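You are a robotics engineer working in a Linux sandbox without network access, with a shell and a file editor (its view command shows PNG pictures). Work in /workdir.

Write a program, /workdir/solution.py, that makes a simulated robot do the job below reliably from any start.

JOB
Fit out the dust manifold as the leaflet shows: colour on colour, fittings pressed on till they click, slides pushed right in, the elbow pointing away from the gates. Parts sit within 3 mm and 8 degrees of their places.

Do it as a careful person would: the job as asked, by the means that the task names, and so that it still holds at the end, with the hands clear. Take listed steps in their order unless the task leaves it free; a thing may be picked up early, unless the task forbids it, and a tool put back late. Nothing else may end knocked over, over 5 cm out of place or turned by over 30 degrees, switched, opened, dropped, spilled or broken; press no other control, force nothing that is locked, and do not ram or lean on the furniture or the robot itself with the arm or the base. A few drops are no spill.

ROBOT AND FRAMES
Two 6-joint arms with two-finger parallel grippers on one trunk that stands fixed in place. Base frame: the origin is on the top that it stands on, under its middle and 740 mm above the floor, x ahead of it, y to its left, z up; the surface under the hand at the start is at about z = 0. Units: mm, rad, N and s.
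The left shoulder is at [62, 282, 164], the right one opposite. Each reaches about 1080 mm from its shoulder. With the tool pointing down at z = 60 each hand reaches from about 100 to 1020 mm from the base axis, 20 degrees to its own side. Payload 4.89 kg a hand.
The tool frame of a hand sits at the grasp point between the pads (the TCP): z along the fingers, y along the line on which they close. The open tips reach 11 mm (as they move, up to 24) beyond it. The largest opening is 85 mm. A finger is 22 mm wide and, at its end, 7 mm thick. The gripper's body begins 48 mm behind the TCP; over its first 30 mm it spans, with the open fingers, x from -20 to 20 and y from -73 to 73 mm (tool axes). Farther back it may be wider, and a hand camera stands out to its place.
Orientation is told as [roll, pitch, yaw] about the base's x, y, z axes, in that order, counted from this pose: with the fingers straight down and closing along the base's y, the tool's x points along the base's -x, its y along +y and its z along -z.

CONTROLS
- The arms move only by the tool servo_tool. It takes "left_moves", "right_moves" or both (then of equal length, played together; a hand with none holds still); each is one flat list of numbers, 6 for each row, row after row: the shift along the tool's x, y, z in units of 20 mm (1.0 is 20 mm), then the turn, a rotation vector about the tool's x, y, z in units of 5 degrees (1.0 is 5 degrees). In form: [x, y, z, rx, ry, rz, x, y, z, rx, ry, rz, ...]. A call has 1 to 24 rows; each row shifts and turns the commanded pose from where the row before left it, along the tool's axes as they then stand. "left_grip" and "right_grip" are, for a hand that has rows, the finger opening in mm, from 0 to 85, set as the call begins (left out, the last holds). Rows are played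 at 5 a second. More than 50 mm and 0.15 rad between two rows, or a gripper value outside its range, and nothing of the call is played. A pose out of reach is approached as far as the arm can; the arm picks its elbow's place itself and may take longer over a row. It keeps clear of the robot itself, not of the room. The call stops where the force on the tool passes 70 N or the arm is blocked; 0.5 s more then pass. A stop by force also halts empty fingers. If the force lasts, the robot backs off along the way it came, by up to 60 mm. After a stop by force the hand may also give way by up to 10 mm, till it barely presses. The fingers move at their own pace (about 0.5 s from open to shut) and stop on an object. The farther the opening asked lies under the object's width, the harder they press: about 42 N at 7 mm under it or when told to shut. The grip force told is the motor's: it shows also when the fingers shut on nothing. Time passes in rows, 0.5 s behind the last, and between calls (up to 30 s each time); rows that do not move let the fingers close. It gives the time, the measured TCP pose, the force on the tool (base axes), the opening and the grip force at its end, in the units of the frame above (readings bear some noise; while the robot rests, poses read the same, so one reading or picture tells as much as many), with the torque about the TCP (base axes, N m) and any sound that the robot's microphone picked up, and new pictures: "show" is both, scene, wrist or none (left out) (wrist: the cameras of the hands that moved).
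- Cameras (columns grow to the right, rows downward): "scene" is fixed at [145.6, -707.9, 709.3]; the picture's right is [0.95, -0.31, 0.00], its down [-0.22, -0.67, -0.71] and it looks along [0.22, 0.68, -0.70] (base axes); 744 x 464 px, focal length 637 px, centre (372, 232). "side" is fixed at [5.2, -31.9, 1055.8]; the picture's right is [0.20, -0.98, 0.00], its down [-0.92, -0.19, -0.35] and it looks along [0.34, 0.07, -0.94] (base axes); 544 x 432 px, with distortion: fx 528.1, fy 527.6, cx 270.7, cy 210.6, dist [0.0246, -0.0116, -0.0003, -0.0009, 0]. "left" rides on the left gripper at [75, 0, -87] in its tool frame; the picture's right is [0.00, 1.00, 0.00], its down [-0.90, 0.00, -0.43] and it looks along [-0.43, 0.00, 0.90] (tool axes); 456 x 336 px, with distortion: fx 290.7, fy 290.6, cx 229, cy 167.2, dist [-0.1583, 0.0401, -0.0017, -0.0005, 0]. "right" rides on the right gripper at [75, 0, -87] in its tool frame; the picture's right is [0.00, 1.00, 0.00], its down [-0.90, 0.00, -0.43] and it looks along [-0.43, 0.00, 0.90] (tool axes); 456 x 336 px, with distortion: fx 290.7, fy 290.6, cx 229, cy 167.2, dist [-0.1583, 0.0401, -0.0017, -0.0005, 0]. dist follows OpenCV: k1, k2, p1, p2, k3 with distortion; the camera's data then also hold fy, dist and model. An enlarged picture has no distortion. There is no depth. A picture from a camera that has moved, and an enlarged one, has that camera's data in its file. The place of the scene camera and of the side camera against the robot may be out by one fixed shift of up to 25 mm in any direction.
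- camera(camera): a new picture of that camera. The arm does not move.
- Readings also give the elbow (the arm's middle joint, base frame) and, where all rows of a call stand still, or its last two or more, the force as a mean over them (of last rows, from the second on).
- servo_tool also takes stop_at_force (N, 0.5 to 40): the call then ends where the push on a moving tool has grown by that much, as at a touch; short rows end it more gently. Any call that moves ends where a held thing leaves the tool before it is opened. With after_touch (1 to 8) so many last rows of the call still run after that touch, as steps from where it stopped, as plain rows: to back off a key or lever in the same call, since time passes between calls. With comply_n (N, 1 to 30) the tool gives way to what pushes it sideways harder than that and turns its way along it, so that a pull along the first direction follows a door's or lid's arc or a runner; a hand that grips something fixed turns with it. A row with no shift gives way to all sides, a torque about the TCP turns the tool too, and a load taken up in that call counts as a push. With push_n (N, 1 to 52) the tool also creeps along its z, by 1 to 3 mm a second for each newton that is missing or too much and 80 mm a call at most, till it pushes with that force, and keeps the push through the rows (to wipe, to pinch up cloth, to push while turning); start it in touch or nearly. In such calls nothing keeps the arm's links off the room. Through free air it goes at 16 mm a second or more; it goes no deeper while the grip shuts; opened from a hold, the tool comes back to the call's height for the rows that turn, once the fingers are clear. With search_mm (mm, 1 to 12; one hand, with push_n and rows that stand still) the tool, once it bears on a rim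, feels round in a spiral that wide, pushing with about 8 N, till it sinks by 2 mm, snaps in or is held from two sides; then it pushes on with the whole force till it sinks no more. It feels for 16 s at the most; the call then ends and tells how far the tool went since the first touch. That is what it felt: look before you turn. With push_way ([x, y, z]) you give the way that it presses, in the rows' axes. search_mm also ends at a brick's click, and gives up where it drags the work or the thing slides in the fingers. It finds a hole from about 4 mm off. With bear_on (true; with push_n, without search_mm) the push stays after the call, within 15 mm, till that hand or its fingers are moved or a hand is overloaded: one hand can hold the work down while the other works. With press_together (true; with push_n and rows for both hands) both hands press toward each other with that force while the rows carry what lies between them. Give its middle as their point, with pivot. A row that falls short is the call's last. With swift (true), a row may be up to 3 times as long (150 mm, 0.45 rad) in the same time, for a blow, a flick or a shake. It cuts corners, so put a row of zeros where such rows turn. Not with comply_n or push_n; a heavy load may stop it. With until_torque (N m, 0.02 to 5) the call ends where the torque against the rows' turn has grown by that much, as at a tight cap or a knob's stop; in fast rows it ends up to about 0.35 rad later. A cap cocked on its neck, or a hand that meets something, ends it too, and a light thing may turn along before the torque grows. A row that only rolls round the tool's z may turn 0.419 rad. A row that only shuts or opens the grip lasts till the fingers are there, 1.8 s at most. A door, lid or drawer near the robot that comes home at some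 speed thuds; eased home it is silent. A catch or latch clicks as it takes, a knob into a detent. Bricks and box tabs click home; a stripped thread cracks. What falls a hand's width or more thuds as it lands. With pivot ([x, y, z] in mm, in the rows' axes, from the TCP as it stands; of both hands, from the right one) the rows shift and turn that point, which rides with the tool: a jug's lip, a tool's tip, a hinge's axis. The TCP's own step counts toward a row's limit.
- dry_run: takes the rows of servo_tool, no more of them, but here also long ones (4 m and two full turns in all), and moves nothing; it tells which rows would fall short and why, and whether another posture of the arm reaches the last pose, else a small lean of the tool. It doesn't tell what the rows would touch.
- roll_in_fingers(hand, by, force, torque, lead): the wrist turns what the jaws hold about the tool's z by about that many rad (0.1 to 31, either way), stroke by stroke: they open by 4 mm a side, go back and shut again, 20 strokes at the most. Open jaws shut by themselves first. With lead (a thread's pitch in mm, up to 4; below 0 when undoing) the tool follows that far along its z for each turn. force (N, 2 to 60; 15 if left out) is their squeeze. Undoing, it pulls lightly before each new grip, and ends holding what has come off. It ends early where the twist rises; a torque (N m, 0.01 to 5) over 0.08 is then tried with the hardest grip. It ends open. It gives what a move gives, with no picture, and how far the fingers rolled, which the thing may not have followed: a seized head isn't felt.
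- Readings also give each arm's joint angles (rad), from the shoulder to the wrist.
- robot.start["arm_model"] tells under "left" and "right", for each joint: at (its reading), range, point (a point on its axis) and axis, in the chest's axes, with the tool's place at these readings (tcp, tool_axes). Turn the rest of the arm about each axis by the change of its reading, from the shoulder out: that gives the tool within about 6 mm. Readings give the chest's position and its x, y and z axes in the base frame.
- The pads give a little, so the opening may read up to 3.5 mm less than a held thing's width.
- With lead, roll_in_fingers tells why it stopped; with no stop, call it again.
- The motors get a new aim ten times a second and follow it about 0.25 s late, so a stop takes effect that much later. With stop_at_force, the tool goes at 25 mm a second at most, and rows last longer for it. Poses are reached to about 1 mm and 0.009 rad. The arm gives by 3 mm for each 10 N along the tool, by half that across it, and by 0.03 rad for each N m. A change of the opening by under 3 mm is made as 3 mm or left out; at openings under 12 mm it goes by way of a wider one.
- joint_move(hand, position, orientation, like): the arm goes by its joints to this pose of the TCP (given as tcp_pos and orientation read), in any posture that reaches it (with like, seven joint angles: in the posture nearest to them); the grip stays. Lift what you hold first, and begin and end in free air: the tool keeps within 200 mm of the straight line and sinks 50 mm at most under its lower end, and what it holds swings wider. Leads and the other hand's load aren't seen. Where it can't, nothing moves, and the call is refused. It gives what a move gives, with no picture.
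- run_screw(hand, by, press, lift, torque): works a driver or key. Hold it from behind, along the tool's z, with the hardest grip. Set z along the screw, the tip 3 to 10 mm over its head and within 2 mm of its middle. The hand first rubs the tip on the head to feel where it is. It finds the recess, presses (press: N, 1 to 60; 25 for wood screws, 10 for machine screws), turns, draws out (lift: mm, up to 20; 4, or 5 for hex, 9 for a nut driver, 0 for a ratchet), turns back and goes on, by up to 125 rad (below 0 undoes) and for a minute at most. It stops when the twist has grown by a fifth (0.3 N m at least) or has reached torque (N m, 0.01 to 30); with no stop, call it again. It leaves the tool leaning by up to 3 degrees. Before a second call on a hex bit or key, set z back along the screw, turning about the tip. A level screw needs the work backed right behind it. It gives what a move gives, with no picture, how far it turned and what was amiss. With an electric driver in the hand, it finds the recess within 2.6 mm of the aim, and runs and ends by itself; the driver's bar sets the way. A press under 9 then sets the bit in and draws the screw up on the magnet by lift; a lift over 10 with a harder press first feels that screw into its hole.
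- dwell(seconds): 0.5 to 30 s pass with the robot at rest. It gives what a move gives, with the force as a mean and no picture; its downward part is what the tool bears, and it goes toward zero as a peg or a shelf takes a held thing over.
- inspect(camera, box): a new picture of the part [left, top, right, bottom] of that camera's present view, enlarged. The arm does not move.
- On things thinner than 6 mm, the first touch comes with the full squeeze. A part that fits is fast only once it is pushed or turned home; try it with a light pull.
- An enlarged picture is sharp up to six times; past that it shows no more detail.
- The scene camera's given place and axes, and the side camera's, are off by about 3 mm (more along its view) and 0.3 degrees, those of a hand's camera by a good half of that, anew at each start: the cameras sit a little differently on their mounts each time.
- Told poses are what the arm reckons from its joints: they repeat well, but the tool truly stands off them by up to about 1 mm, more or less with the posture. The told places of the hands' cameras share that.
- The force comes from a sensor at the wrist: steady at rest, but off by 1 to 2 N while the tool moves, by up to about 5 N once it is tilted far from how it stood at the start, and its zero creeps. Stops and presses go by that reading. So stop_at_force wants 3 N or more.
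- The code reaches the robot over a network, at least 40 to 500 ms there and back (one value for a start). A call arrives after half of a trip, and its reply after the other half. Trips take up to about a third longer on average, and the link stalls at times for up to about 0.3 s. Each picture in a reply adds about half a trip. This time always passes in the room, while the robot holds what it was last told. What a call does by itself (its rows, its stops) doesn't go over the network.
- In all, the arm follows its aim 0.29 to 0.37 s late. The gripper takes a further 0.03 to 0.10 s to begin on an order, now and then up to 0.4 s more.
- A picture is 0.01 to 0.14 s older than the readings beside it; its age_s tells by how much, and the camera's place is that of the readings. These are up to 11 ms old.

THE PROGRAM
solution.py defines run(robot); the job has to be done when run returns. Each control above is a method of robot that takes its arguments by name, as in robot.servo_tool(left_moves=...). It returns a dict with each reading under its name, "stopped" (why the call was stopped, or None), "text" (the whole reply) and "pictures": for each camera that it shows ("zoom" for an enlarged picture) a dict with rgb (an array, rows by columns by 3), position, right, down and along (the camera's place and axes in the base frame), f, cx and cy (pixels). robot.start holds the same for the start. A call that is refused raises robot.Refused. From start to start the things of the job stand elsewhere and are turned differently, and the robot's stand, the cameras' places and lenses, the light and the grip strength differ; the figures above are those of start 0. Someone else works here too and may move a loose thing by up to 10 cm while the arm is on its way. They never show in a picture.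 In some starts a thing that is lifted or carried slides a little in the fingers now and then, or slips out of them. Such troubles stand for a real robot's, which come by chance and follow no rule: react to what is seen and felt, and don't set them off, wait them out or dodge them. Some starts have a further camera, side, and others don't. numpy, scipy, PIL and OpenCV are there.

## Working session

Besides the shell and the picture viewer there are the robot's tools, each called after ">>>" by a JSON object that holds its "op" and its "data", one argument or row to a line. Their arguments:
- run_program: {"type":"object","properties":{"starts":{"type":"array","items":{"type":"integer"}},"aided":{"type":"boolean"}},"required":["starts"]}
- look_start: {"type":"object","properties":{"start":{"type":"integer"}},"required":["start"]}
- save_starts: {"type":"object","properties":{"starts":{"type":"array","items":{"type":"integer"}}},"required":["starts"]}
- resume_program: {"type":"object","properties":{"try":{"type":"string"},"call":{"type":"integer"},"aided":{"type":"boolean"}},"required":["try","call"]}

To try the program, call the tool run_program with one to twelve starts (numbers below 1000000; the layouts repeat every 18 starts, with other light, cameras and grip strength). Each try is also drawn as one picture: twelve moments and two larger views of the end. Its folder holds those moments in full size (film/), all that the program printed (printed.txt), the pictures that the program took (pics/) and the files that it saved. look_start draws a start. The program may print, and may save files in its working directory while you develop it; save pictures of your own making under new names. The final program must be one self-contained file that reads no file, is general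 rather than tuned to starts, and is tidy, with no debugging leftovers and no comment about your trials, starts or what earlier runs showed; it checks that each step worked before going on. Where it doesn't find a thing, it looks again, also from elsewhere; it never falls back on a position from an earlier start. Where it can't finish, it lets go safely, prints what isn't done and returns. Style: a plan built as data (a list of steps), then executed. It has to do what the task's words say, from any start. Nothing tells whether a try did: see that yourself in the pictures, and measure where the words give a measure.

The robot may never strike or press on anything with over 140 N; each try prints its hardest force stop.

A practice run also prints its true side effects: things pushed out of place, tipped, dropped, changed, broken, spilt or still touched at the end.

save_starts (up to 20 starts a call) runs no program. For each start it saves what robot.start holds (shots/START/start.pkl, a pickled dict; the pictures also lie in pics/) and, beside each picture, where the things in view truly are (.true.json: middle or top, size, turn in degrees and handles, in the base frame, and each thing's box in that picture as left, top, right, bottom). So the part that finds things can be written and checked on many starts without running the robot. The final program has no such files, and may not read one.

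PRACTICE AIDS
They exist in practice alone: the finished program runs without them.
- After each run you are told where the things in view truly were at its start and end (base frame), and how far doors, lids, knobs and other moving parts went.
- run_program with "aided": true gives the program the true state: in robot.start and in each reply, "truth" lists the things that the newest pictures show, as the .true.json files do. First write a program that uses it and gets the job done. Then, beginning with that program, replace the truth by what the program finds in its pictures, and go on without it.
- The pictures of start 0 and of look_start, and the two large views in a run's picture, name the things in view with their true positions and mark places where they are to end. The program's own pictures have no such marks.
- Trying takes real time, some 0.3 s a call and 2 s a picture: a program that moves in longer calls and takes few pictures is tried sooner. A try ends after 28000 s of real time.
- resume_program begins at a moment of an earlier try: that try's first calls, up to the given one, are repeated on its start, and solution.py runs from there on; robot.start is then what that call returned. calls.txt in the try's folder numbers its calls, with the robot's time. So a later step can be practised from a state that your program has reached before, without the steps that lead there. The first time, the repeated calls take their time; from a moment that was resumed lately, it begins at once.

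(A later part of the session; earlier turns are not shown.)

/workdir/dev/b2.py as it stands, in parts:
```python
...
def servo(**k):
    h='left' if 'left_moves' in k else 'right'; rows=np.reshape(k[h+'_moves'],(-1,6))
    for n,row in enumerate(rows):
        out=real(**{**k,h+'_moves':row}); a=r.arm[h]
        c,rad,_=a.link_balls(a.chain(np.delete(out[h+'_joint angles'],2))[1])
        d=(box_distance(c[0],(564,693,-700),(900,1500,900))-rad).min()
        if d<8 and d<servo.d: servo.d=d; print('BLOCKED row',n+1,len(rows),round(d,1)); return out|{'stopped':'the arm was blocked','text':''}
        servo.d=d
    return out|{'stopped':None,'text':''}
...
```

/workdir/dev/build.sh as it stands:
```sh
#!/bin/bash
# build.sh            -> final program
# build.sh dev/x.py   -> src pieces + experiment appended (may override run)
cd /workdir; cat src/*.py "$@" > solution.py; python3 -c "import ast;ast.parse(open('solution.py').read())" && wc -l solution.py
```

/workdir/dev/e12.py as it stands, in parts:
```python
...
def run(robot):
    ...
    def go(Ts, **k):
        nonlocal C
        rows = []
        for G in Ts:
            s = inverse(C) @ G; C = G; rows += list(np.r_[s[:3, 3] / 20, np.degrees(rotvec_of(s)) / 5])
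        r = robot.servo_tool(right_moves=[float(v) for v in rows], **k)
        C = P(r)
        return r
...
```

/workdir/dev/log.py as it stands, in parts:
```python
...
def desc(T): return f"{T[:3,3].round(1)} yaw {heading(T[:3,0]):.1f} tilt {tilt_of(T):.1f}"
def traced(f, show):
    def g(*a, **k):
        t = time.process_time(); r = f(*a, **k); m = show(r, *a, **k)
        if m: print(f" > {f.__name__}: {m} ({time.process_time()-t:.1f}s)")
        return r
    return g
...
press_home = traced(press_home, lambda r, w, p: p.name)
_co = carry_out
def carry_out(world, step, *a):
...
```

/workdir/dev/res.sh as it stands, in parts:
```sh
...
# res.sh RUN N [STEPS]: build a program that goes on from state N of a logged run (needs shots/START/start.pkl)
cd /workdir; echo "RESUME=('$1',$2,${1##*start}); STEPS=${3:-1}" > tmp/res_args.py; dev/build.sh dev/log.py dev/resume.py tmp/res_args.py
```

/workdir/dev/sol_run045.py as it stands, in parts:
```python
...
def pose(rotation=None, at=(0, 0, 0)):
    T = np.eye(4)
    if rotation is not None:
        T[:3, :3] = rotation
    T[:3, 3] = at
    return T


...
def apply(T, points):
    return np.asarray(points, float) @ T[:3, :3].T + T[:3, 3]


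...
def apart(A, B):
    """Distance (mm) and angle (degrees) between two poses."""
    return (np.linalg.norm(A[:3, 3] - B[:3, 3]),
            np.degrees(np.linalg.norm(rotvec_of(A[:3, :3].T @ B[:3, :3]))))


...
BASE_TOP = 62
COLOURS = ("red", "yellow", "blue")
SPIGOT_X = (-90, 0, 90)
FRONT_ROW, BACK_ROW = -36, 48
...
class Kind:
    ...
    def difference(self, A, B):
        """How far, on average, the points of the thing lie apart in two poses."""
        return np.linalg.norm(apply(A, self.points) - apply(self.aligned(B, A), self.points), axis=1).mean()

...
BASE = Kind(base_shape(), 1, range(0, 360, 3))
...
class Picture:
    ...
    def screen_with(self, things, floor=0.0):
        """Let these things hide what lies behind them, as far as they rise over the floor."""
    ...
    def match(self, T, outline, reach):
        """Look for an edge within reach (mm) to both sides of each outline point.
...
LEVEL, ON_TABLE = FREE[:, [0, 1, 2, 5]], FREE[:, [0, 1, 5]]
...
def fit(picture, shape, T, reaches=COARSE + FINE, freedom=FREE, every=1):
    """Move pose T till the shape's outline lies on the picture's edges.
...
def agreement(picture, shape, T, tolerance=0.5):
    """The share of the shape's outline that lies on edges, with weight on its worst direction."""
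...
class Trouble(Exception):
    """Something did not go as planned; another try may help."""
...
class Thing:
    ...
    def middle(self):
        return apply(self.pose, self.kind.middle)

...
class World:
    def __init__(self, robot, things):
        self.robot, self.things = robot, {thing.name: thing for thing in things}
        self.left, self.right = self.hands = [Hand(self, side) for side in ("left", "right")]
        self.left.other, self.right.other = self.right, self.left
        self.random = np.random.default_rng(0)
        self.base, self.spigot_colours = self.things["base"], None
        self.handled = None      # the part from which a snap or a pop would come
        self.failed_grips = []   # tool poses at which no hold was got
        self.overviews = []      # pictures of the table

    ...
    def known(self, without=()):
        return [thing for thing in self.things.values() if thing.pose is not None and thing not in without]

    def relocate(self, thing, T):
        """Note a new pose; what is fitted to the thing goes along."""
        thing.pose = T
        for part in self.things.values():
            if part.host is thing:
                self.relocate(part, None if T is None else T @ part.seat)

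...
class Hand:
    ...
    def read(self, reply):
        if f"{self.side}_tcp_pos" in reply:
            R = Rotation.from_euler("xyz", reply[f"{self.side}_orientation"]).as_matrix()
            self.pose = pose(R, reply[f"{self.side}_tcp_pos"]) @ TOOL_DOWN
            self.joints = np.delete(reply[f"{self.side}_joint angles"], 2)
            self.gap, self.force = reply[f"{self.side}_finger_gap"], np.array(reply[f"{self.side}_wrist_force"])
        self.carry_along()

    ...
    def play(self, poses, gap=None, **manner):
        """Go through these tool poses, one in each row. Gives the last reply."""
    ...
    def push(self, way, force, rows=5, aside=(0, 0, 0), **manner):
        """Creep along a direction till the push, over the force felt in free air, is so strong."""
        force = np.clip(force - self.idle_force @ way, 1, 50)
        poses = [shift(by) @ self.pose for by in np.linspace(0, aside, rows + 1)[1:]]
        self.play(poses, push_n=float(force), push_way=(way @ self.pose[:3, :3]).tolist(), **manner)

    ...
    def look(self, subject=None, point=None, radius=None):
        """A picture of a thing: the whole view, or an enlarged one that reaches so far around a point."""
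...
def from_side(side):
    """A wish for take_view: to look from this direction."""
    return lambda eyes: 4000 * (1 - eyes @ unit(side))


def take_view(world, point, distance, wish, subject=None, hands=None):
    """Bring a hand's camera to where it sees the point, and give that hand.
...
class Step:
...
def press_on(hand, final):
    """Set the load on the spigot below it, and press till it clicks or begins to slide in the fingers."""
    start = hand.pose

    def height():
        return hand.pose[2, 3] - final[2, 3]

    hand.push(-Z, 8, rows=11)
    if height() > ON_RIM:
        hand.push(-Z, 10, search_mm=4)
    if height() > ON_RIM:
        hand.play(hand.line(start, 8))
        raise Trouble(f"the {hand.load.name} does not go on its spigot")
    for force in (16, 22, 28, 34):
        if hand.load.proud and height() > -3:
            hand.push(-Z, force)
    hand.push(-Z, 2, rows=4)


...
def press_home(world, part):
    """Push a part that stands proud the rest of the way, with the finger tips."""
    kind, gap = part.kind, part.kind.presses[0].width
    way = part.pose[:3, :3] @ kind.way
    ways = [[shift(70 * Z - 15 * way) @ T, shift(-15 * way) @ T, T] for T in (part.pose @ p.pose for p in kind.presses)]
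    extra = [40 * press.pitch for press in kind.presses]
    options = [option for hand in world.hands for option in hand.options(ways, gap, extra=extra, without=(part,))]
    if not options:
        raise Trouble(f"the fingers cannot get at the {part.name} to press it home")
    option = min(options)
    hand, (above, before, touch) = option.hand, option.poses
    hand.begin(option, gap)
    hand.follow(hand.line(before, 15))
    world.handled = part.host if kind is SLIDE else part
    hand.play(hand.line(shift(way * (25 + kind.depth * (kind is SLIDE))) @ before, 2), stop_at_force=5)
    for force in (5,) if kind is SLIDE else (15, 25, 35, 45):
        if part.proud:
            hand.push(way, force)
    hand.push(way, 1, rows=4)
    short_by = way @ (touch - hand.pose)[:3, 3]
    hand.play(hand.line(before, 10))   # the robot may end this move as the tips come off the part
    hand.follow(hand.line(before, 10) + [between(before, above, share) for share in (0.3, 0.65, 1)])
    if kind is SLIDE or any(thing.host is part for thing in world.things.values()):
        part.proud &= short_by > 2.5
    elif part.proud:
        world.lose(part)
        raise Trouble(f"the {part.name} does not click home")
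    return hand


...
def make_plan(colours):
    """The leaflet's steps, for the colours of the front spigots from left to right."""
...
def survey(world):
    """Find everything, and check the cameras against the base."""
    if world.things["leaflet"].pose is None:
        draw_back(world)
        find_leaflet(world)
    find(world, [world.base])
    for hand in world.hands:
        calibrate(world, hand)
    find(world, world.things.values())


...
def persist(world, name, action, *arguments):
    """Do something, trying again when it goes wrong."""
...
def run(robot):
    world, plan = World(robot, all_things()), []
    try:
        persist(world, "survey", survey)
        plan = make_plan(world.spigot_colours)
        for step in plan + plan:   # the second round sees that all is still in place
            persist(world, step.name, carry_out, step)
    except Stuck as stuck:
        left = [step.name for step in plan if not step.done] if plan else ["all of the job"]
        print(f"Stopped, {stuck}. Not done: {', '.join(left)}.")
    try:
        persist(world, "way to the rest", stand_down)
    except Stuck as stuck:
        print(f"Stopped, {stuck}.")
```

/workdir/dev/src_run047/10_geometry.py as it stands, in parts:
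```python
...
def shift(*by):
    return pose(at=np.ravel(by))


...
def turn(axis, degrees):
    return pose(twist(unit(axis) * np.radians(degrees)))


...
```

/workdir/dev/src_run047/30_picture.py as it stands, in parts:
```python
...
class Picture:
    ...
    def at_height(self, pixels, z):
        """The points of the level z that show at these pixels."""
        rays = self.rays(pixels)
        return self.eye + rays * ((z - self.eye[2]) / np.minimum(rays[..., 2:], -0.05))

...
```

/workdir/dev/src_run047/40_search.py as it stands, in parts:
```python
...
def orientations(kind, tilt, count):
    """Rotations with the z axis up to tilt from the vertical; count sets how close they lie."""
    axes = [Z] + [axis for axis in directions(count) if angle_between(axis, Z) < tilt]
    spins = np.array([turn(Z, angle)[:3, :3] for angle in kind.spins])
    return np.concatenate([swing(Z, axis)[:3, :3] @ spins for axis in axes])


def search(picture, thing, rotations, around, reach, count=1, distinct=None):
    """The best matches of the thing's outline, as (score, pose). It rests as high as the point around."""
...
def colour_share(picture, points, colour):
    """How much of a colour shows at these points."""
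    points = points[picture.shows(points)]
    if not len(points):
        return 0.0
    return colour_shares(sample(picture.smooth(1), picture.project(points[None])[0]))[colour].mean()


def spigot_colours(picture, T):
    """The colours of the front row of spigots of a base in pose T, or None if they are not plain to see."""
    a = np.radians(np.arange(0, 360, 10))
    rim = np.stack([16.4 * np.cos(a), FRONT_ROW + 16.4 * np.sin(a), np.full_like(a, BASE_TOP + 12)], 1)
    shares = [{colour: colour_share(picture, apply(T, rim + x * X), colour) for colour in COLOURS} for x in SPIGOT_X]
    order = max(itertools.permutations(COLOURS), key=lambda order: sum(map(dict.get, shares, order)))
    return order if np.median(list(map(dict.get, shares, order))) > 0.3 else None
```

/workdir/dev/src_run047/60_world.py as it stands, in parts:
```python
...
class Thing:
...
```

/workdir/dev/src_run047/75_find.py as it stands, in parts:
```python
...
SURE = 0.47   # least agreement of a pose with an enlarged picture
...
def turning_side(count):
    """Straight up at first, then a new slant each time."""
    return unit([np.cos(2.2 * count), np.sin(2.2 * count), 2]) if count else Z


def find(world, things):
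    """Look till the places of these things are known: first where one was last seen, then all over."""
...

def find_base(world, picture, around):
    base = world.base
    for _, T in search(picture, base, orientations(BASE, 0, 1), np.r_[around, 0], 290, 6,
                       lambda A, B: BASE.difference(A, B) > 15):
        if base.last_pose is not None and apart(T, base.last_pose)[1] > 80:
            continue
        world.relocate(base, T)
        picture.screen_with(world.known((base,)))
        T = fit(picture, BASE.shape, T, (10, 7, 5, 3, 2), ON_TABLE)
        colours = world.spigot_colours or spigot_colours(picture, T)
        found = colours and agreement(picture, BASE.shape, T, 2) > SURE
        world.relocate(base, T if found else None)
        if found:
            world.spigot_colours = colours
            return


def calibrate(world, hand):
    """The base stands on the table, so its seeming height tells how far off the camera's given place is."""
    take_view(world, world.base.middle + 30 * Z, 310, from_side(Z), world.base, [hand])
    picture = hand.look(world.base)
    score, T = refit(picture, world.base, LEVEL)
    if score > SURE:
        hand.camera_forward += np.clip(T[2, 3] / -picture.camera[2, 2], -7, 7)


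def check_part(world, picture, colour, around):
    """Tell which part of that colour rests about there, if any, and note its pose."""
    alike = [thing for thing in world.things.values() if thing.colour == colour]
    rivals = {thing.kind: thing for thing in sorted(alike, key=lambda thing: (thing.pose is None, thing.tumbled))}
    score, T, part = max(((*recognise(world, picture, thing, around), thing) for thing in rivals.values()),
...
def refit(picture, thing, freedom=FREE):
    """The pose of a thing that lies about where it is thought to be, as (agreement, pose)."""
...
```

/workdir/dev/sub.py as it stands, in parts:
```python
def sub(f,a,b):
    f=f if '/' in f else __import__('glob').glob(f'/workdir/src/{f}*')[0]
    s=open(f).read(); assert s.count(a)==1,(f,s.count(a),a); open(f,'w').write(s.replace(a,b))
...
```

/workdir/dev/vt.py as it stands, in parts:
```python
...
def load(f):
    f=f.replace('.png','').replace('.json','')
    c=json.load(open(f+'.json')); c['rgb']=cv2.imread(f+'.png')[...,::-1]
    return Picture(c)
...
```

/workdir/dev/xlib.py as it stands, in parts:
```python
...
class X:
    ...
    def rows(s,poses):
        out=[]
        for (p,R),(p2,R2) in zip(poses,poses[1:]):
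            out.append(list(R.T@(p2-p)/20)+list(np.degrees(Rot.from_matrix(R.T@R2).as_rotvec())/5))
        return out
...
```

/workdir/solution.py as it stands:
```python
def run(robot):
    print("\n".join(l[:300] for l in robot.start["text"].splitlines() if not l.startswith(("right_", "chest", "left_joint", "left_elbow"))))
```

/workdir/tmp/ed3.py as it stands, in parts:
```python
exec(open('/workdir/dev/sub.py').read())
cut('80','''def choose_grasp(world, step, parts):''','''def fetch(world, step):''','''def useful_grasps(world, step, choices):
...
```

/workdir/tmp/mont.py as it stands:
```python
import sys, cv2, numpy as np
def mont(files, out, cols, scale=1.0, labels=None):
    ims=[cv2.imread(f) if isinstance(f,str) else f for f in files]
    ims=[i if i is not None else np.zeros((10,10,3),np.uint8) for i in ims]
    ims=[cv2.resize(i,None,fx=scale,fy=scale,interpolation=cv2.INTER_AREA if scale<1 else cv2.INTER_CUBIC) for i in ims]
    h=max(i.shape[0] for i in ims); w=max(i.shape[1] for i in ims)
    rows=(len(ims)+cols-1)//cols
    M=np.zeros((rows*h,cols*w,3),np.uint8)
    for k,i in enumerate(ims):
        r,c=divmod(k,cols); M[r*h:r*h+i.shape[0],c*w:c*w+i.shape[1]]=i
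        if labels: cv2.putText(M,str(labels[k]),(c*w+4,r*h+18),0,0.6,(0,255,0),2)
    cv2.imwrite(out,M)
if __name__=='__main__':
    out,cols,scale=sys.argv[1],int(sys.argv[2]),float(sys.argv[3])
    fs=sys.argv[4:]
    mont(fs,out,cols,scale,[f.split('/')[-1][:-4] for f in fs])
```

```bash
cd /workdir; cp dev/sol_run045.py solution.py; python3 - <<'E'
exec(open('/workdir/dev/sub.py').read())
s=open('src/40_search.py').read()
i=s.index('def spigot_colours')
s=s[:i]+'''def spigot_colour(picture, top):
    """The colour of the spigot whose rim lies around this point, or None if it is not plain to see."""
    a = np.radians(np.arange(0, 360, 10))
    rim = top + 16.4 * np.stack([np.cos(a), np.sin(a), np.zeros_like(a)], 1)
    share, colour = max((colour_share(picture, rim, colour), colour) for colour in COLOURS)
    return colour if share > 0.3 else None
'''
open('src/40_search.py','w').write(s)
s=open('src/75_find.py').read()
i,j=s.index('def find_base'),s.index('def calibrate')
s=s[:i]+'''def find_base(world, picture, around):
    """Note the pose of the base that agrees best with the picture, or that none does."""
    base, matches = world.base, [(SURE, None)]
    for _, T in search(picture, base, orientations(BASE, 0, 1), np.r_[around, 0], 290, 6,
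                       lambda A, B: BASE.difference(A, B) > 15):
        if base.last_pose is None or apart(T, base.last_pose)[1] < 80:
            world.relocate(base, T)
            picture.screen_with(world.known((base,)))
            T = fit(picture, BASE.shape, T, (10, 7, 5, 3, 2), ON_TABLE)
            matches.append((agreement(picture, BASE.shape, T, 2), T))
    world.relocate(base, max(matches, key=lambda match: match[0])[1])


def read_spigots(world):
    """The colours of the front spigots from left to right. That all three show also bears out the base's pose."""
    base = world.base
    for view in range(5):
        find(world, [base])
        hand = take_view(world, base.middle + 30 * Z, 330, from_side(turning_side(view)), base)
        picture = hand.look(base)
        find_base(world, picture, base.middle[:2])
        if base.pose is not None:
            tops = apply(refit(picture, base, LEVEL)[1], [(x, FRONT_ROW, BASE_TOP + 12) for x in SPIGOT_X])
            colours = [spigot_colour(hand.look(base, top, 30), top) for top in tops]
            if set(colours) == set(COLOURS):
                return colours
    raise Trouble("cannot make out the colours of the spigots")


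'''+s[j:]
open('src/75_find.py','w').write(s)
sub('60','self.base, self.spigot_colours = self.things["base"], None','self.base = self.things["base"]')
sub('90','"""Find everything, and check the cameras against the base."""','"""Find everything, and check the cameras against the base. Gives the colours of its front spigots."""')
sub('90','''    find(world, [world.base])
''','''    colours = read_spigots(world)
''')
sub('90','''        calibrate(world, hand)
    find(world, world.things.values())
''','''        calibrate(world, hand)
    find(world, world.things.values())
    return colours
''')
sub('90','''        persist(world, "survey", survey)
        plan = make_plan(world.spigot_colours)
''','''        plan = make_plan(persist(world, "survey", survey))
''')
sub('70','''        """Creep along a direction till the push, over the force felt in free air, is so strong."""
''','''        """Creep along a direction till the push, over the force felt in free air, is so strong. Gives the reply."""
''')
sub('70','''        self.play(poses, push_n''','''        return self.play(poses, push_n''')
sub('85','''        if hand.load.proud and height() > -3:
            hand.push(-Z, force)
''','''        if not hand.load.proud or height() < -3 or hand.push(-Z, force)["stopped"]:
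            break
''')
sub('85','''        if part.proud:
            hand.push(way, force)
''','''        if not part.proud or hand.push(way, force)["stopped"]:
            break
''')
E
grep -n "spigot_colours" src/*.py; awk 'length>120 {print FILENAME": "FNR": "length}' src/*.py
# what do push calls report as "stopped" in ordinary use?
cat runs/04[248]_*/log.txt | grep push_n | grep -o '\[[a-z].*' | sed 's/[0-9.]\+/N/g' | cut -c1-170 | sort | uniq -c | sort -rn | head -20
```

```text
    129 [heard: snap]
     37 [head pan, tilt: [-N, N]]
      9 [head pan, tilt: [-N, N], heard: snap]
      2 [the left tool went since the first touch: [-N, -N, -N], stopped in row N (left hand): it sank and bears again, or is held from two sides; the commanded pose is now the m
      1 [the right tool went since the first touch: [-N, -N, -N], stopped in row N (right hand): it sank and bears again, or is held from two sides; the commanded pose is now the
      1 [the left tool went since the first touch: [N, N, -N], heard: snap, stopped in row N (left hand): it sank and bears again, or is held from two sides; the commanded pose i
      1 [the left tool went since the first touch: [-N, -N, N], stopped in row N (left hand): it sank and bears again, or is held from two sides; the commanded pose is now the me
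      1 [stopped in row N (right hand): the held thing left the tool; the commanded pose is now the measured one]
      1 [heard: pop]
```

```bash
cd /workdir; export OMP_NUM_THREADS=1 OPENBLAS_NUM_THREADS=1; python3 - <<'E'
s=open('dev/log.py').read()
s=s.replace("world.spigot_colours","SEEN_COLOURS").replace("_co = carry_out","""SEEN_COLOURS = []
_mp = make_plan
def make_plan(colours):
    SEEN_COLOURS[:] = colours; return _mp(colours)
def _shares(r, p, top):
    a = np.radians(np.arange(0, 360, 10)); rim = top + 16.4 * np.stack([np.cos(a), np.sin(a), np.zeros_like(a)], 1)
    return f"{r} {[round(float(colour_share(p, rim, c)), 2) for c in COLOURS]}"
spigot_colour = traced(spigot_colour, _shares)
find_base = traced(find_base, lambda r, w, *a: desc(w.base.pose) if w.base.pose is not None else 'none')
_co = carry_out""")
open('dev/log.py','w').write(s)
E
cat > dev/n2.py <<'E'
exec(open('/workdir/dev/vt.py').read())
TRUE={13:(327,-94,-83),14:(299,-97,-11),15:(304,-85,-77),16:(364,-15,-118),17:(244,-51,177),0:(292,65,172),1:(261,-15,-86),2:(266,-31,126),3:(337,-68,-92),4:(342,-64,-12),5:(347,-5,-165),6:(238,-29,122),7:(243,8,-146),8:(258,-39,-86),9:(261,-48,164),10:(268,53,175),11:(402,14,-74),12:(288,22,11)}
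base=Thing("base",BASE,"any"); rows=[]
runs=[r for pat in sys.argv[1:] for r in sorted(glob.glob(f'runs/{pat}_start*'))]
for r in runs:
    n=int(r.split('start')[1]); x,y,yaw=TRUE[n%18]; TT=shift(x,y,0)@turn(Z,yaw)
    wides=[f for f in sorted(glob.glob(r+'/pics/*.png')) if '/000_' not in f]
    wides=list(itertools.takewhile(lambda f:'zoom' not in f,wides))[-4:-1]
    for k,f in enumerate(wides):
        p=load(f); c=p.at_height(p.size*[0.5,0.45],20)[:2]; good=bad=0
        for s,T0 in search(p,base,orientations(BASE,0,1),np.r_[c,0],290,6,lambda A,B:BASE.difference(A,B)>15):
            T=fit(p,BASE.shape,T0,(10,7,5,3,2),ON_TABLE); a=agreement(p,BASE.shape,T,2)
            if np.max(apart(T,TT))<10: good=max(good,a)
            else: bad=max(bad,a)
        rows.append((good-bad,good,bad,k,f))
rows.sort()
for r in rows[:8]: print('%.2f good %.2f bad %.2f view %d %s'%r)
g=np.array([r[:3] for r in rows]); print(len(rows),'good min/median',g[:,1].min().round(2),np.median(g[:,1]).round(2),'bad max/median',g[:,2].max().round(2),np.median(g[:,2]).round(2))
E
(python3 dev/n2.py 046 047 029 > tmp/n2a.txt &  python3 dev/n2.py 037 038 028 > tmp/n2b.txt; wait); cat tmp/n2a.txt tmp/n2b.txt
```

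```text
0.08 good 0.74 bad 0.65 view 2 runs/047_start251/pics/015_right.png
0.08 good 0.73 bad 0.65 view 0 runs/047_start246/pics/009_left.png
0.09 good 0.78 bad 0.69 view 0 runs/047_start248/pics/012_left.png
0.09 good 0.69 bad 0.60 view 0 runs/047_start252/pics/012_right.png
0.09 good 0.77 bad 0.68 view 2 runs/047_start248/pics/019_right.png
0.09 good 0.75 bad 0.66 view 0 runs/046_start234/pics/012_right.png
0.09 good 0.70 bad 0.60 view 1 runs/046_start234/pics/016_left.png
0.10 good 0.65 bad 0.55 view 1 runs/029_start115/pics/012_left.png
108 good min/median 0.58 0.76 bad max/median 0.69 0.54
0.07 good 0.70 bad 0.63 view 2 runs/038_start215/pics/017_right.png
0.09 good 0.67 bad 0.58 view 0 runs/037_start138/pics/010_right.png
0.09 good 0.75 bad 0.66 view 2 runs/037_start112/pics/019_right.png
0.09 good 0.77 bad 0.68 view 1 runs/037_start133/pics/034_left.png
0.10 good 0.75 bad 0.65 view 1 runs/037_start131/pics/046_left.png
0.10 good 0.72 bad 0.62 view 1 runs/038_start208/pics/016_left.png
0.10 good 0.72 bad 0.62 view 1 runs/038_start215/pics/013_left.png
0.10 good 0.78 bad 0.67 view 2 runs/038_start198/pics/017_right.png
72 good min/median 0.56 0.76 bad max/median 0.7 0.55
```

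```bash
cd /workdir; dev/build.sh dev/log.py
```

```text
2160 solution.py
```

>>> {"op": "run_program", "data": {
  "starts": [253,254,255,256,257,258,259,250],
  "aided": false
}}

```text
start 253: the program ran to its end; ended at 659 s after 374 calls; force stops 0; side effects: none; picture: runs/051_start253/film.png
truly, at the start (base frame, mm): manifold base middle [261.0, -15.0, 37.0], turned -86.0 degrees; gate slide middle [186.0, -238.0, 29.0], turned -97.0 degrees; gate slide middle [274.0, -249.0, 29.0], turned -97.0 degrees; gate slide middle [361.0, -260.0, 29.0], turned -97.0 degrees; red blast gate middle [285.0, 225.0, 29.0], turned -94.0 degrees; red hose cuff middle [371.0, 342.0, 34.0], turned 79.0 degrees; yellow blast gate middle [394.0, 215.0, 29.0], turned 102.0 degrees; yellow hose cuff middle [107.0, 285.0, 25.0], turned 20.0 degrees; blue blast gate middle [163.0, 212.0, 29.0], turned 41.0 degrees; blue hose cuff middle [279.0, 359.0, 34.0], turned -13.0 degrees; outlet elbow middle [358.0, -406.0, 27.0], turned -62.0 degrees; blanking cap middle [200.0, -306.0, 18.0], turned -108.0 degrees; blanking cap middle [263.0, -339.0, 18.0], turned -97.0 degrees; leaflet middle [542.0, -13.0, 133.0], turned -90.0 degrees; gate board middle [288.0, 270.0, 5.0], turned -94.0 degrees; slide board middle [269.0, -294.0, 9.0], turned -97.0 degrees
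truly, at the end (base frame, mm): manifold base middle [261.0, -15.0, 37.0], turned -86.0 degrees; gate slide middle [209.0, 72.0, 90.0], turned -86.0 degrees; gate slide middle [214.0, -18.0, 90.0], turned -86.0 degrees; gate slide middle [221.0, -108.0, 90.0], turned -86.0 degrees; red blast gate middle [219.0, 72.0, 82.0], turned -86.0 degrees; red hose cuff middle [219.0, 72.0, 114.0], turned -7.0 degrees; yellow blast gate middle [225.0, -17.0, 82.0], turned -86.0 degrees; yellow hose cuff middle [225.0, -17.0, 114.0], turned -13.0 degrees; blue blast gate middle [231.0, -107.0, 82.0], turned -86.0 degrees; blue hose cuff middle [231.0, -107.0, 114.0], turned -119.0 degrees; outlet elbow middle [319.0, -11.0, 96.0], turned -87.0 degrees; blanking cap middle [315.0, -102.0, 71.0], turned -83.0 degrees; blanking cap middle [303.0, 78.0, 71.0], turned -109.0 degrees

start 254: the program ran to its end; ended at 749 s after 394 calls; force stops 0; side effects: none; picture: runs/051_start254/film.png
truly, at the start (base frame, mm): manifold base middle [266.0, -31.0, 37.0], turned 126.0 degrees; gate slide middle [186.0, -265.0, 29.0], turned -90.0 degrees; gate slide middle [277.0, -277.0, 30.0], turned 2.0 degrees; gate slide middle [399.0, -276.0, 22.0], turned 101.0 degrees; red blast gate middle [293.0, 239.0, 29.0], turned -178.0 degrees; red hose cuff middle [396.0, 287.0, 34.0], turned 86.0 degrees; yellow blast gate middle [399.0, 190.0, 26.0], turned 158.0 degrees; yellow hose cuff middle [86.0, 234.0, 25.0], turned -139.0 degrees; blue blast gate middle [187.0, 225.0, 29.0], turned -90.0 degrees; blue hose cuff middle [235.0, 377.0, 30.0], turned 173.0 degrees; outlet elbow middle [472.0, -373.0, 20.0], turned -3.0 degrees; blanking cap middle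 [187.0, -355.0, 18.0], turned -90.0 degrees; blanking cap middle [275.0, -355.0, 18.0], turned -90.0 degrees; leaflet middle [556.0, -47.0, 133.0], turned -89.0 degrees; gate board middle [275.0, 270.0, 5.0], turned -90.0 degrees; slide board middle [275.0, -310.0, 9.0], turned -90.0 degrees
truly, at the end (base frame, mm): manifold base middle [265.0, -31.0, 37.0], turned 126.0 degrees; gate slide middle [355.0, -77.0, 90.0], turned 126.0 degrees; gate slide middle [250.0, 69.0, 90.0], turned 126.0 degrees; gate slide middle [303.0, -4.0, 90.0], turned 126.0 degrees; red blast gate middle [347.0, -83.0, 82.0], turned 126.0 degrees; red hose cuff middle [347.0, -83.0, 114.0], turned 29.0 degrees; yellow blast gate middle [295.0, -10.0, 82.0], turned 126.0 degrees; yellow hose cuff middle [295.0, -10.0, 114.0], turned -179.0 degrees; blue blast gate middle [242.0, 63.0, 82.0], turned 126.0 degrees; blue hose cuff middle [242.0, 63.0, 114.0], turned 90.0 degrees; outlet elbow middle [218.0, -65.0, 96.0], turned 126.0 degrees; blanking cap middle [174.0, 14.0, 71.0], turned -27.0 degrees; blanking cap middle [279.0, -132.0, 71.0], turned -30.0 degrees; slide board middle [275.0, -310.0, 9.0], turned -90.0 degrees
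blue gate: the blue gate slipped out of the fingers

start 255: the program ran to its end; ended at 619 s after 422 calls; force stops 0; side effects: none; picture: runs/051_start255/film.png
truly, at the start (base frame, mm): manifold base middle [337.0, -68.0, 37.0], turned -92.0 degrees; gate slide middle [244.0, -301.0, 29.0], turned -88.0 degrees; gate slide middle [331.0, -297.0, 29.0], turned -88.0 degrees; gate slide middle [419.0, -294.0, 29.0], turned -88.0 degrees; red blast gate middle [315.0, 239.0, 29.0], turned -65.0 degrees; red hose cuff middle [419.0, 322.0, 31.0], turned 81.0 degrees; yellow blast gate middle [448.0, 167.0, 29.0], turned 158.0 degrees; yellow hose cuff middle [187.0, 281.0, 31.0], turned 7.0 degrees; blue blast gate middle [213.0, 154.0, 29.0], turned -93.0 degrees; blue hose cuff middle [410.0, 251.0, 34.0], turned 5.0 degrees; outlet elbow middle [413.0, -358.0, 29.0], turned -63.0 degrees; blanking cap middle [267.0, -374.0, 18.0], turned 53.0 degrees; blanking cap middle [336.0, -387.0, 18.0], turned -88.0 degrees; leaflet middle [596.0, -67.0, 133.0], turned -90.0 degrees; slide board middle [334.0, -342.0, 9.0], turned -88.0 degrees; gate board middle [325.0, 220.0, 5.0], turned -90.0 degrees
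truly, at the end (base frame, mm): manifold base middle [337.0, -68.0, 37.0], turned -92.0 degrees; gate slide middle [287.0, -157.0, 90.0], turned -92.0 degrees; gate slide middle [294.0, 24.0, 90.0], turned -92.0 degrees; gate slide middle [291.0, -67.0, 90.0], turned -92.0 degrees; red blast gate middle [304.0, 23.0, 82.0], turned -92.0 degrees; red hose cuff middle [304.0, 23.0, 114.0], turned -12.0 degrees; yellow blast gate middle [301.0, -67.0, 82.0], turned -92.0 degrees; yellow hose cuff middle [301.0, -67.0, 114.0], turned 55.0 degrees; blue blast gate middle [298.0, -157.0, 82.0], turned -92.0 degrees; blue hose cuff middle [298.0, -157.0, 114.0], turned -38.0 degrees; outlet elbow middle [395.0, -70.0, 96.0], turned -92.0 degrees; blanking cap middle [382.0, -160.0, 71.0], turned 91.0 degrees; blanking cap middle [388.0, 20.0, 71.0], turned -43.0 degrees; slide board middle [334.0, -342.0, 9.0], turned -88.0 degrees
blue gate's slide: the slide 3 slipped out of the fingers

start 256: the program ran to its end; ended at 598 s after 387 calls; force stops 0; side effects: none; picture: runs/051_start256/film.png
truly, at the start (base frame, mm): manifold base middle [342.0, -64.0, 37.0], turned -12.0 degrees; gate slide middle [295.0, -257.0, 29.0], turned -96.0 degrees; gate slide middle [383.0, -267.0, 29.0], turned -96.0 degrees; gate slide middle [470.0, -277.0, 29.0], turned -96.0 degrees; red blast gate middle [379.0, 161.0, 25.0], turned 11.0 degrees; red hose cuff middle [490.0, 378.0, 29.0], turned 52.0 degrees; yellow blast gate middle [463.0, 225.0, 29.0], turned -90.0 degrees; yellow hose cuff middle [201.0, 336.0, 25.0], turned -89.0 degrees; blue blast gate middle [283.0, 216.0, 29.0], turned 31.0 degrees; blue hose cuff middle [375.0, 315.0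, 34.0], turned -90.0 degrees; outlet elbow middle [475.0, -387.0, 30.0], turned -161.0 degrees; blanking cap middle [286.0, -347.0, 18.0], turned -96.0 degrees; blanking cap middle [384.0, -349.0, 18.0], turned -47.0 degrees; leaflet middle [640.0, -59.0, 133.0], turned -90.0 degrees; gate board middle [375.0, 270.0, 5.0], turned -90.0 degrees; slide board middle [378.0, -312.0, 9.0], turned -96.0 degrees
truly, at the end (base frame, mm): manifold base middle [342.0, -64.0, 37.0], turned -12.0 degrees; gate slide middle [333.0, -110.0, 90.0], turned -12.0 degrees; gate slide middle [421.0, -128.0, 90.0], turned -11.0 degrees; gate slide middle [245.0, -91.0, 90.0], turned -12.0 degrees; red blast gate middle [247.0, -81.0, 82.0], turned -12.0 degrees; red hose cuff middle [247.0, -81.0, 114.0], turned 13.0 degrees; yellow blast gate middle [335.0, -100.0, 82.0], turned -12.0 degrees; yellow hose cuff middle [335.0, -100.0, 114.0], turned -119.0 degrees; blue blast gate middle [423.0, -118.0, 82.0], turned -12.0 degrees; blue hose cuff middle [423.0, -118.0, 114.0], turned -146.0 degrees; outlet elbow middle [354.0, -8.0, 96.0], turned -12.0 degrees; blanking cap middle [440.0, -36.0, 71.0], turned -154.0 degrees; blanking cap middle [264.0, 1.0, 71.0], turned 3.0 degrees; slide board middle [378.0, -312.0, 9.0], turned -96.0 degrees

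start 257: the program ran to its end; ended at 924 s after 461 calls; force stops 0; side effects: none; picture: runs/051_start257/film.png
truly, at the start (base frame, mm): manifold base middle [347.0, -5.0, 37.0], turned -165.0 degrees; gate slide middle [287.0, -265.0, 29.0], turned -90.0 degrees; gate slide middle [384.0, -194.0, 12.0], turned -93.0 degrees; gate slide middle [479.0, -264.0, 29.0], turned -42.0 degrees; red blast gate middle [375.0, 225.0, 29.0], turned -90.0 degrees; red hose cuff middle [304.0, 327.0, 34.0], turned -15.0 degrees; yellow blast gate middle [490.0, 179.0, 27.0], turned 141.0 degrees; yellow hose cuff middle [171.0, 330.0, 25.0], turned 73.0 degrees; blue blast gate middle [276.0, 184.0, 29.0], turned 50.0 degrees; blue hose cuff middle [473.0, 297.0, 34.0], turned -125.0 degrees; outlet elbow middle [518.0, -334.0, 25.0], turned 111.0 degrees; blanking cap middle [305.0, -208.0, 15.0], turned -180.0 degrees; blanking cap middle [320.0, -343.0, 18.0], turned -157.0 degrees; slide board middle [375.0, -310.0, 9.0], turned -90.0 degrees; leaflet middle [657.0, 7.0, 133.0], turned -90.0 degrees; gate board middle [375.0, 270.0, 5.0], turned -90.0 degrees
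truly, at the end (base frame, mm): manifold base middle [348.0, -6.0, 37.0], turned -165.0 degrees; gate slide middle [249.0, 18.0, 90.0], turned -166.0 degrees; gate slide middle [423.0, 62.0, 90.0], turned -165.0 degrees; gate slide middle [336.0, 39.0, 90.0], turned -166.0 degrees; red blast gate middle [426.0, 52.0, 82.0], turned -165.0 degrees; red hose cuff middle [426.0, 52.0, 114.0], turned -62.0 degrees; yellow blast gate middle [339.0, 29.0, 82.0], turned -165.0 degrees; yellow hose cuff middle [339.0, 29.0, 114.0], turned 31.0 degrees; blue blast gate middle [252.0, 7.0, 82.0], turned -166.0 degrees; blue hose cuff middle [252.0, 7.0, 114.0], turned -134.0 degrees; outlet elbow middle [363.0, -62.0, 96.0], turned -164.0 degrees; blanking cap middle [273.0, -75.0, 71.0], turned 176.0 degrees; blanking cap middle [447.0, -29.0, 71.0], turned -135.0 degrees; slide board middle [375.0, -310.0, 9.0], turned -90.0 degrees
elbow: the elbow slipped out of the fingers
yellow cuff: the yellow cuff does not click home

start 258: the program ran to its end; ended at 705 s after 391 calls; force stops 0; side effects: none; picture: runs/051_start258/film.png
truly, at the start (base frame, mm): manifold base middle [238.0, -29.0, 37.0], turned 122.0 degrees; gate slide middle [174.0, -270.0, 29.0], turned 148.0 degrees; gate slide middle [275.0, -265.0, 29.0], turned -90.0 degrees; gate slide middle [402.0, -258.0, 21.0], turned -11.0 degrees; red blast gate middle [275.0, 225.0, 29.0], turned -90.0 degrees; red hose cuff middle [415.0, 341.0, 30.0], turned -54.0 degrees; yellow blast gate middle [363.0, 225.0, 29.0], turned -90.0 degrees; yellow hose cuff middle [51.0, 265.0, 25.0], turned -16.0 degrees; blue blast gate middle [187.0, 225.0, 29.0], turned -90.0 degrees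; blue hose cuff middle [275.0, 315.0, 34.0], turned -90.0 degrees; outlet elbow middle [360.0, -408.0, 27.0], turned -54.0 degrees; blanking cap middle [187.0, -355.0, 18.0], turned -90.0 degrees; blanking cap middle [275.0, -355.0, 18.0], turned -90.0 degrees; leaflet middle [543.0, 24.0, 133.0], turned -94.0 degrees; slide board middle [275.0, -310.0, 9.0], turned -90.0 degrees; gate board middle [275.0, 270.0, 5.0], turned -90.0 degrees
truly, at the end (base frame, mm): manifold base middle [237.0, -29.0, 37.0], turned 122.0 degrees; gate slide middle [324.0, -80.0, 90.0], turned 122.0 degrees; gate slide middle [229.0, 72.0, 90.0], turned 122.0 degrees; gate slide middle [277.0, -5.0, 90.0], turned 122.0 degrees; red blast gate middle [316.0, -86.0, 82.0], turned 122.0 degrees; red hose cuff middle [316.0, -86.0, 114.0], turned -29.0 degrees; yellow blast gate middle [268.0, -10.0, 82.0], turned 122.0 degrees; yellow hose cuff middle [268.0, -10.0, 114.0], turned -66.0 degrees; blue blast gate middle [220.0, 67.0, 82.0], turned 122.0 degrees; blue hose cuff middle [220.0, 67.0, 114.0], turned -148.0 degrees; outlet elbow middle [188.0, -59.0, 96.0], turned 121.0 degrees; blanking cap middle [149.0, 22.0, 71.0], turned -48.0 degrees; blanking cap middle [244.0, -131.0, 71.0], turned -45.0 degrees; slide board middle [275.0, -310.0, 9.0], turned -90.0 degrees
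elbow: the elbow is not where it was

start 259: the program ran to its end; ended at 548 s after 358 calls; force stops 0; side effects: none; picture: runs/051_start259/film.png
truly, at the start (base frame, mm): manifold base middle [243.0, 8.0, 37.0], turned -146.0 degrees; gate slide middle [187.0, -215.0, 29.0], turned -90.0 degrees; gate slide middle [298.0, -203.0, 29.0], turned -132.0 degrees; gate slide middle [396.0, -205.0, 23.0], turned 97.0 degrees; red blast gate middle [278.0, 280.0, 29.0], turned -86.0 degrees; red hose cuff middle [415.0, 374.0, 30.0], turned -80.0 degrees; yellow blast gate middle [366.0, 286.0, 29.0], turned -86.0 degrees; yellow hose cuff middle [42.0, 290.0, 25.0], turned 29.0 degrees; blue blast gate middle [188.0, 233.0, 29.0], turned -91.0 degrees; blue hose cuff middle [328.0, 381.0, 34.0], turned 138.0 degrees; outlet elbow middle [390.0, -296.0, 29.0], turned -102.0 degrees; blanking cap middle [193.0, -275.0, 18.0], turned -79.0 degrees; blanking cap middle [275.0, -305.0, 18.0], turned -90.0 degrees; leaflet middle [549.0, 76.0, 133.0], turned -90.0 degrees; gate board middle [276.0, 325.0, 5.0], turned -86.0 degrees; slide board middle [275.0, -260.0, 9.0], turned -90.0 degrees
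truly, at the end (base frame, mm): manifold base middle [243.0, 8.0, 37.0], turned -146.0 degrees; gate slide middle [291.0, 97.0, 90.0], turned -146.0 degrees; gate slide middle [142.0, -5.0, 90.0], turned -146.0 degrees; gate slide middle [217.0, 46.0, 90.0], turned -146.0 degrees; red blast gate middle [297.0, 88.0, 82.0], turned -146.0 degrees; red hose cuff middle [297.0, 88.0, 114.0], turned -166.0 degrees; yellow blast gate middle [223.0, 38.0, 82.0], turned -146.0 degrees; yellow hose cuff middle [223.0, 38.0, 114.0], turned 25.0 degrees; blue blast gate middle [148.0, -13.0, 82.0], turned -146.0 degrees; blue hose cuff middle [148.0, -13.0, 114.0], turned 125.0 degrees; outlet elbow middle [276.0, -40.0, 96.0], turned -146.0 degrees; blanking cap middle [195.0, -82.0, 71.0], turned -41.0 degrees; blanking cap middle [344.0, 19.0, 71.0], turned -95.0 degrees; gate board middle [276.0, 325.0, 5.0], turned -86.0 degrees

start 250: the program ran to its end; ended at 664 s after 390 calls; force stops 0; side effects: none; picture: runs/051_start250/film.png
truly, at the start (base frame, mm): manifold base middle [364.0, -15.0, 37.0], turned -118.0 degrees; gate slide middle [283.0, -252.0, 29.0], turned -97.0 degrees; gate slide middle [385.0, -239.0, 26.0], turned -63.0 degrees; gate slide middle [503.0, -267.0, 19.0], turned 3.0 degrees; red blast gate middle [375.0, 225.0, 29.0], turned -90.0 degrees; red hose cuff middle [461.0, 379.0, 30.0], turned -17.0 degrees; yellow blast gate middle [463.0, 225.0, 29.0], turned -90.0 degrees; yellow hose cuff middle [124.0, 185.0, 25.0], turned -51.0 degrees; blue blast gate middle [285.0, 247.0, 29.0], turned 95.0 degrees; blue hose cuff middle [300.0, 346.0, 34.0], turned 85.0 degrees; outlet elbow middle [453.0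, -367.0, 30.0], turned -55.0 degrees; blanking cap middle [273.0, -341.0, 18.0], turned -97.0 degrees; blanking cap middle [363.0, -324.0, 18.0], turned 101.0 degrees; leaflet middle [648.0, 18.0, 133.0], turned -93.0 degrees; slide board middle [365.0, -307.0, 9.0], turned -97.0 degrees; gate board middle [375.0, 270.0, 5.0], turned -90.0 degrees
truly, at the end (base frame, mm): manifold base middle [364.0, -15.0, 37.0], turned -118.0 degrees; gate slide middle [281.0, -72.0, 90.0], turned -118.0 degrees; gate slide middle [324.0, 7.0, 90.0], turned -118.0 degrees; gate slide middle [366.0, 86.0, 90.0], turned -118.0 degrees; red blast gate middle [375.0, 81.0, 82.0], turned -118.0 degrees; red hose cuff middle [375.0, 81.0, 114.0], turned 34.0 degrees; yellow blast gate middle [332.0, 2.0, 82.0], turned -118.0 degrees; yellow hose cuff middle [332.0, 2.0, 114.0], turned -80.0 degrees; blue blast gate middle [290.0, -77.0, 82.0], turned -118.0 degrees; blue hose cuff middle [290.0, -77.0, 114.0], turned 55.0 degrees; outlet elbow middle [415.0, -42.0, 96.0], turned -118.0 degrees; blanking cap middle [364.0, -117.0, 71.0], turned -49.0 degrees; blanking cap middle [449.0, 42.0, 71.0], turned 122.0 degrees; slide board middle [365.0, -307.0, 9.0], turned -97.0 degrees
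```

```bash
cd /workdir; for r in runs/051_*; do grep -h "spigot_colour" $r/log.txt | sed 's/ > spigot_colour: //; s/ (0.*//' | paste -sd' '; done; grep -n "does not click" -B46 runs/051_start257/log.txt | cut -d- -f2- | sed 's/left_moves/L/; s/right_moves/R/' | cut -c1-175
```

```text
red [1.0, 0.0, 0.0] yellow [0.0, 1.0, 0.0] blue [0.0, 0.0, 1.0]
red [1.0, 0.0, 0.0] yellow [0.0, 1.0, 0.0] blue [0.0, 0.0, 1.0]
red [0.97, 0.0, 0.0] yellow [0.0, 1.0, 0.0] blue [0.0, 0.0, 1.0]
red [1.0, 0.0, 0.0] yellow [0.0, 1.0, 0.0] blue [0.0, 0.0, 1.0]
red [1.0, 0.0, 0.0] yellow [0.0, 0.77, 0.0] blue [0.0, 0.0, 1.0]
red [1.0, 0.0, 0.0] yellow [0.0, 0.72, 0.0] blue [0.0, 0.0, 1.0]
red [1.0, 0.0, 0.0] yellow [0.0, 1.0, 0.0] blue [0.0, 0.0, 1.0]
red [1.0, 0.0, 0.0] yellow [0.0, 1.0, 0.0] blue [0.0, 0.0, 1.0]
== STEP yellow cuff
 > choose_grasp: yellow cuff left pitch 30 w 44 cost 1455 [  5.8 -10.   30. ] yaw -60.0 tilt 150.0 (0.3s)
   #320 t656.1 {L: 8} -> [192.8, 294.1, 87.6] [-0.009, -0.525, 2.103] F[1.2, -1.6, 0.3] gap 57.1 
   #321 pic101 inspect {'camera': 'left', 'box': [120, 89, 335, 247]} 
 > recognise: yellow cuff 0.68 [171.3 330.2  -1.3] yaw 14.9 tilt 0.2 (0.2s)
 > refit: yellow cuff 0.68 [171.3 330.2  -1.3] yaw -2.3 tilt 0.2 moved [-1.8 -1.4 -0.7] 2.3deg (0.2s)
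 > choose_grasp: yellow cuff left pitch 30 w 44 cost 1106 [  5.8 -10.   30. ] yaw -60.0 tilt 150.0 (0.3s)
   #322 t659.0 {L: 2, left_grip: 57.0} -> [186.1, 304.0, 64.2] [-0.005, -0.529, 2.093] F[0.8, -2.7, 0.2] gap 57.1 
   #323 t661.8 {L: 5, stop_at_force: 7} -> [177.1, 319.8, 28.7] [-0.004, -0.531, 2.093] F[1.5, -2.2, 0.0] gap 57.1 
   #324 t663.9 {L: 1, left_grip: 0.0} -> [177.2, 319.7, 28.9] [-0.005, -0.531, 2.093] F[1.5, -2.3, 0.4] gap 44.1 
   #325 t665.8 {L: 4} -> [176.7, 320.2, 99.0] [-0.004, -0.531, 2.093] F[1.1, -1.0, -0.8] gap 44.1 
   #326 pic102 inspect {'camera': 'left', 'box': [98, 142, 361, 336]} 
 > refit: yellow cuff 0.72 [171.  331.5  69.1] yaw -0.2 tilt 0.2 moved [-0.6  1.3  1.5] 0.5deg (0.0s)
   #327 t669.7 {L: 10} -> [332.9, 8.3, 208.0] [-0.007, -0.529, 1.305] F[0.5, 0.3, 0.1] gap 44.1 
   #328 pic103 inspect {'camera': 'left', 'box': [129, 3, 327, 149]} 
 > refit: yellow gate 0.82 [339.2  28.3  62.2] yaw -165.1 tilt 0.0 moved [-0.8  0.2 -0.6] 0.2deg (0.0s)
   #329 pic104 inspect {'camera': 'left', 'box': [98, 143, 360, 336]} 
 > refit: yellow cuff 0.72 [337.   20.7 178.5] yaw -45.3 tilt 0.1 moved [ 0.1  0.2 -0. ] 0.0deg (0.0s)
   #330 t672.6 {L: 1} -> [335.3, 16.2, 206.6] [-0.007, -0.529, 1.308] F[0.0, -0.5, 0.9] gap 44.1 
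   #331 t674.5 {L: 4} -> [335.7, 15.5, 142.6] [-0.007, -0.529, 1.316] F[0.1, -0.6, 0.8] gap 44.1 
   #332 pic105 inspect {'camera': 'left', 'box': [98, 143, 360, 336]} 
 > refit: yellow cuff 0.74 [339.5  27.9 113.3] yaw -44.8 tilt 0.2 moved [-0.1 -0.1  0. ] 0.1deg (0.0s)
   #333 t676.6 {L: 1} -> [335.7, 15.5, 136.1] [-0.014, -0.529, 1.314] F[-0.6, 0.4, 1.0] gap 44.1 
   #334 t677.9 {L: 1} -> [334.5, 15.8, 135.0] [-0.014, -0.529, 1.314] F[-0.3, 0.1, 0.9] gap 44.1 
   #335 t681.2 {L: 11, push_n: 8.9, push_way: [0.5, 0.01, 0.86]} -> [334.9, 15.4, 125.5] [-0.014, -0.534, 1.314] F[-1.4, 0.6, 8.5] gap 44.1 
   #336 t683.4 {L: 5, push_n: 16.9, push_way: [0.51, 0.01, 0.86]} -> [334.7, 15.2, 122.9] [-0.014, -0.536, 1.314] F[-2.2, 3.0, 16.4] gap 44.1 
   #337 t685.5 {L: 5, push_n: 22.9, push_way: [0.51, 0.01, 0.86]} -> [334.9, 15.1, 122.7] [-0.007, -0.539, 1.314] F[-3.4, 5.0, 22.2] gap 44.1 
   #338 t687.6 {L: 5, push_n: 28.9, push_way: [0.51, 0.01, 0.86]} -> [335.1, 14.7, 120.9] [-0.007, -0.537, 1.314] F[-5.1, 3.2, 26.7] gap 44.1 
   #339 t689.7 {L: 5, push_n: 34.9, push_way: [0.51, 0.01, 0.86]} -> [335.1, 14.5, 114.1] [-0.009, -0.537, 1.314] F[-4.4, 1.9, 26.2] gap 44.1 
   #340 t691.6 {L: 4, push_n: 2.9, push_way: [0.51, 0.01, 0.86]} -> [335.1, 14.7, 114.3] [-0.007, -0.529, 1.314] F[-1.6, -3.0, 4.6] gap 44.1 
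   #341 t693.5 {L: 1, left_grip: 57.1} -> [335.1, 14.7, 114.3] [-0.007, -0.527, 1.313] F[-0.8, -0.2, 0.5] gap 56.7 
   #342 t695.5 {L: 4} -> [325.9, -16.0, 169.2] [-0.007, -0.527, 1.313] F[0.1, 0.6, -0.1] gap 56.7 
   #343 pic106 inspect {'camera': 'left', 'box': [92, 83, 363, 283]} 
 > refit: yellow cuff 0.68 [339.7  30.1  93.4] yaw -165.5 tilt 13.1 moved [0.4 1.8 4.2] 13.1deg (0.2s)
 > check_place: yellow cuff proud True [0. 0. 0.] (0.3s)
   #344 t698.1 {L: 1, left_grip: 26.0} -> [326.0, -16.0, 169.0] [-0.007, -0.527, 1.313] F[0.1, 0.4, -0.2] gap 26.0 
   #345 t700.2 {L: 5} -> [338.8, 28.2, 249.4] [0.002, -0.002, 1.567] F[-0.1, 0.6, 1.1] gap 26.0 
   #346 t702.4 {L: 5} -> [339.8, 27.9, 178.0] [0.002, -0.005, 1.567] F[0.3, 0.1, 0.9] gap 26.0 
   #347 t704.8 {L: 13, stop_at_force: 5} -> [339.7, 28.2, 168.7] [-0.002, 0.002, 1.567] F[0.3, 0.6, 2.8] gap 26.0 ["stopped in row 8 (left hand): the force on the tool changed
   #348 t707.0 {L: 5, push_n: 15.9, push_way: [-0.0, 0.0, 1.0]} -> [339.9, 28.2, 168.2] [0.002, 0.002, 1.566] F[-2.1, 3.0, 14.7] gap 26.5 
   #349 t709.1 {L: 5, push_n: 25.9, push_way: [-0.0, -0.0, 1.0]} -> [339.5, 28.2, 167.6] [0.005, 0.0, 1.566] F[-3.7, 4.0, 24.8] gap 27.3 
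   #350 t711.2 {L: 5, push_n: 35.9, push_way: [0.0, -0.0, 1.0]} -> [339.4, 28.1, 167.1] [0.011, 0.0, 1.566] F[-5.8, 5.1, 34.5] gap 27.5 
   #351 t713.3 {L: 5, push_n: 45.9, push_way: [0.0, -0.01, 1.0]} -> [339.0, 27.9, 166.3] [0.014, -0.004, 1.573] F[-10.1, 7.0, 45.2] gap 28.8 
   #352 t715.2 {L: 4, push_n: 1.9, push_way: [0.0, -0.01, 1.0]} -> [338.8, 28.0, 168.1] [0.0, 0.002, 1.574] F[-2.5, 1.2, 4.2] gap 26.5 
   #353 t716.7 {L: 2} -> [339.9, 28.4, 178.1] [0.0, 0.002, 1.565] F[0.3, -0.3, 0.6] gap 26.0 
   #354 t718.6 {L: 4} -> [338.9, 29.1, 248.2] [-0.005, -0.002, 1.573] F[0.3, -0.1, 0.4] gap 26.0 
568:yellow cuff: the yellow cuff does not click home
```

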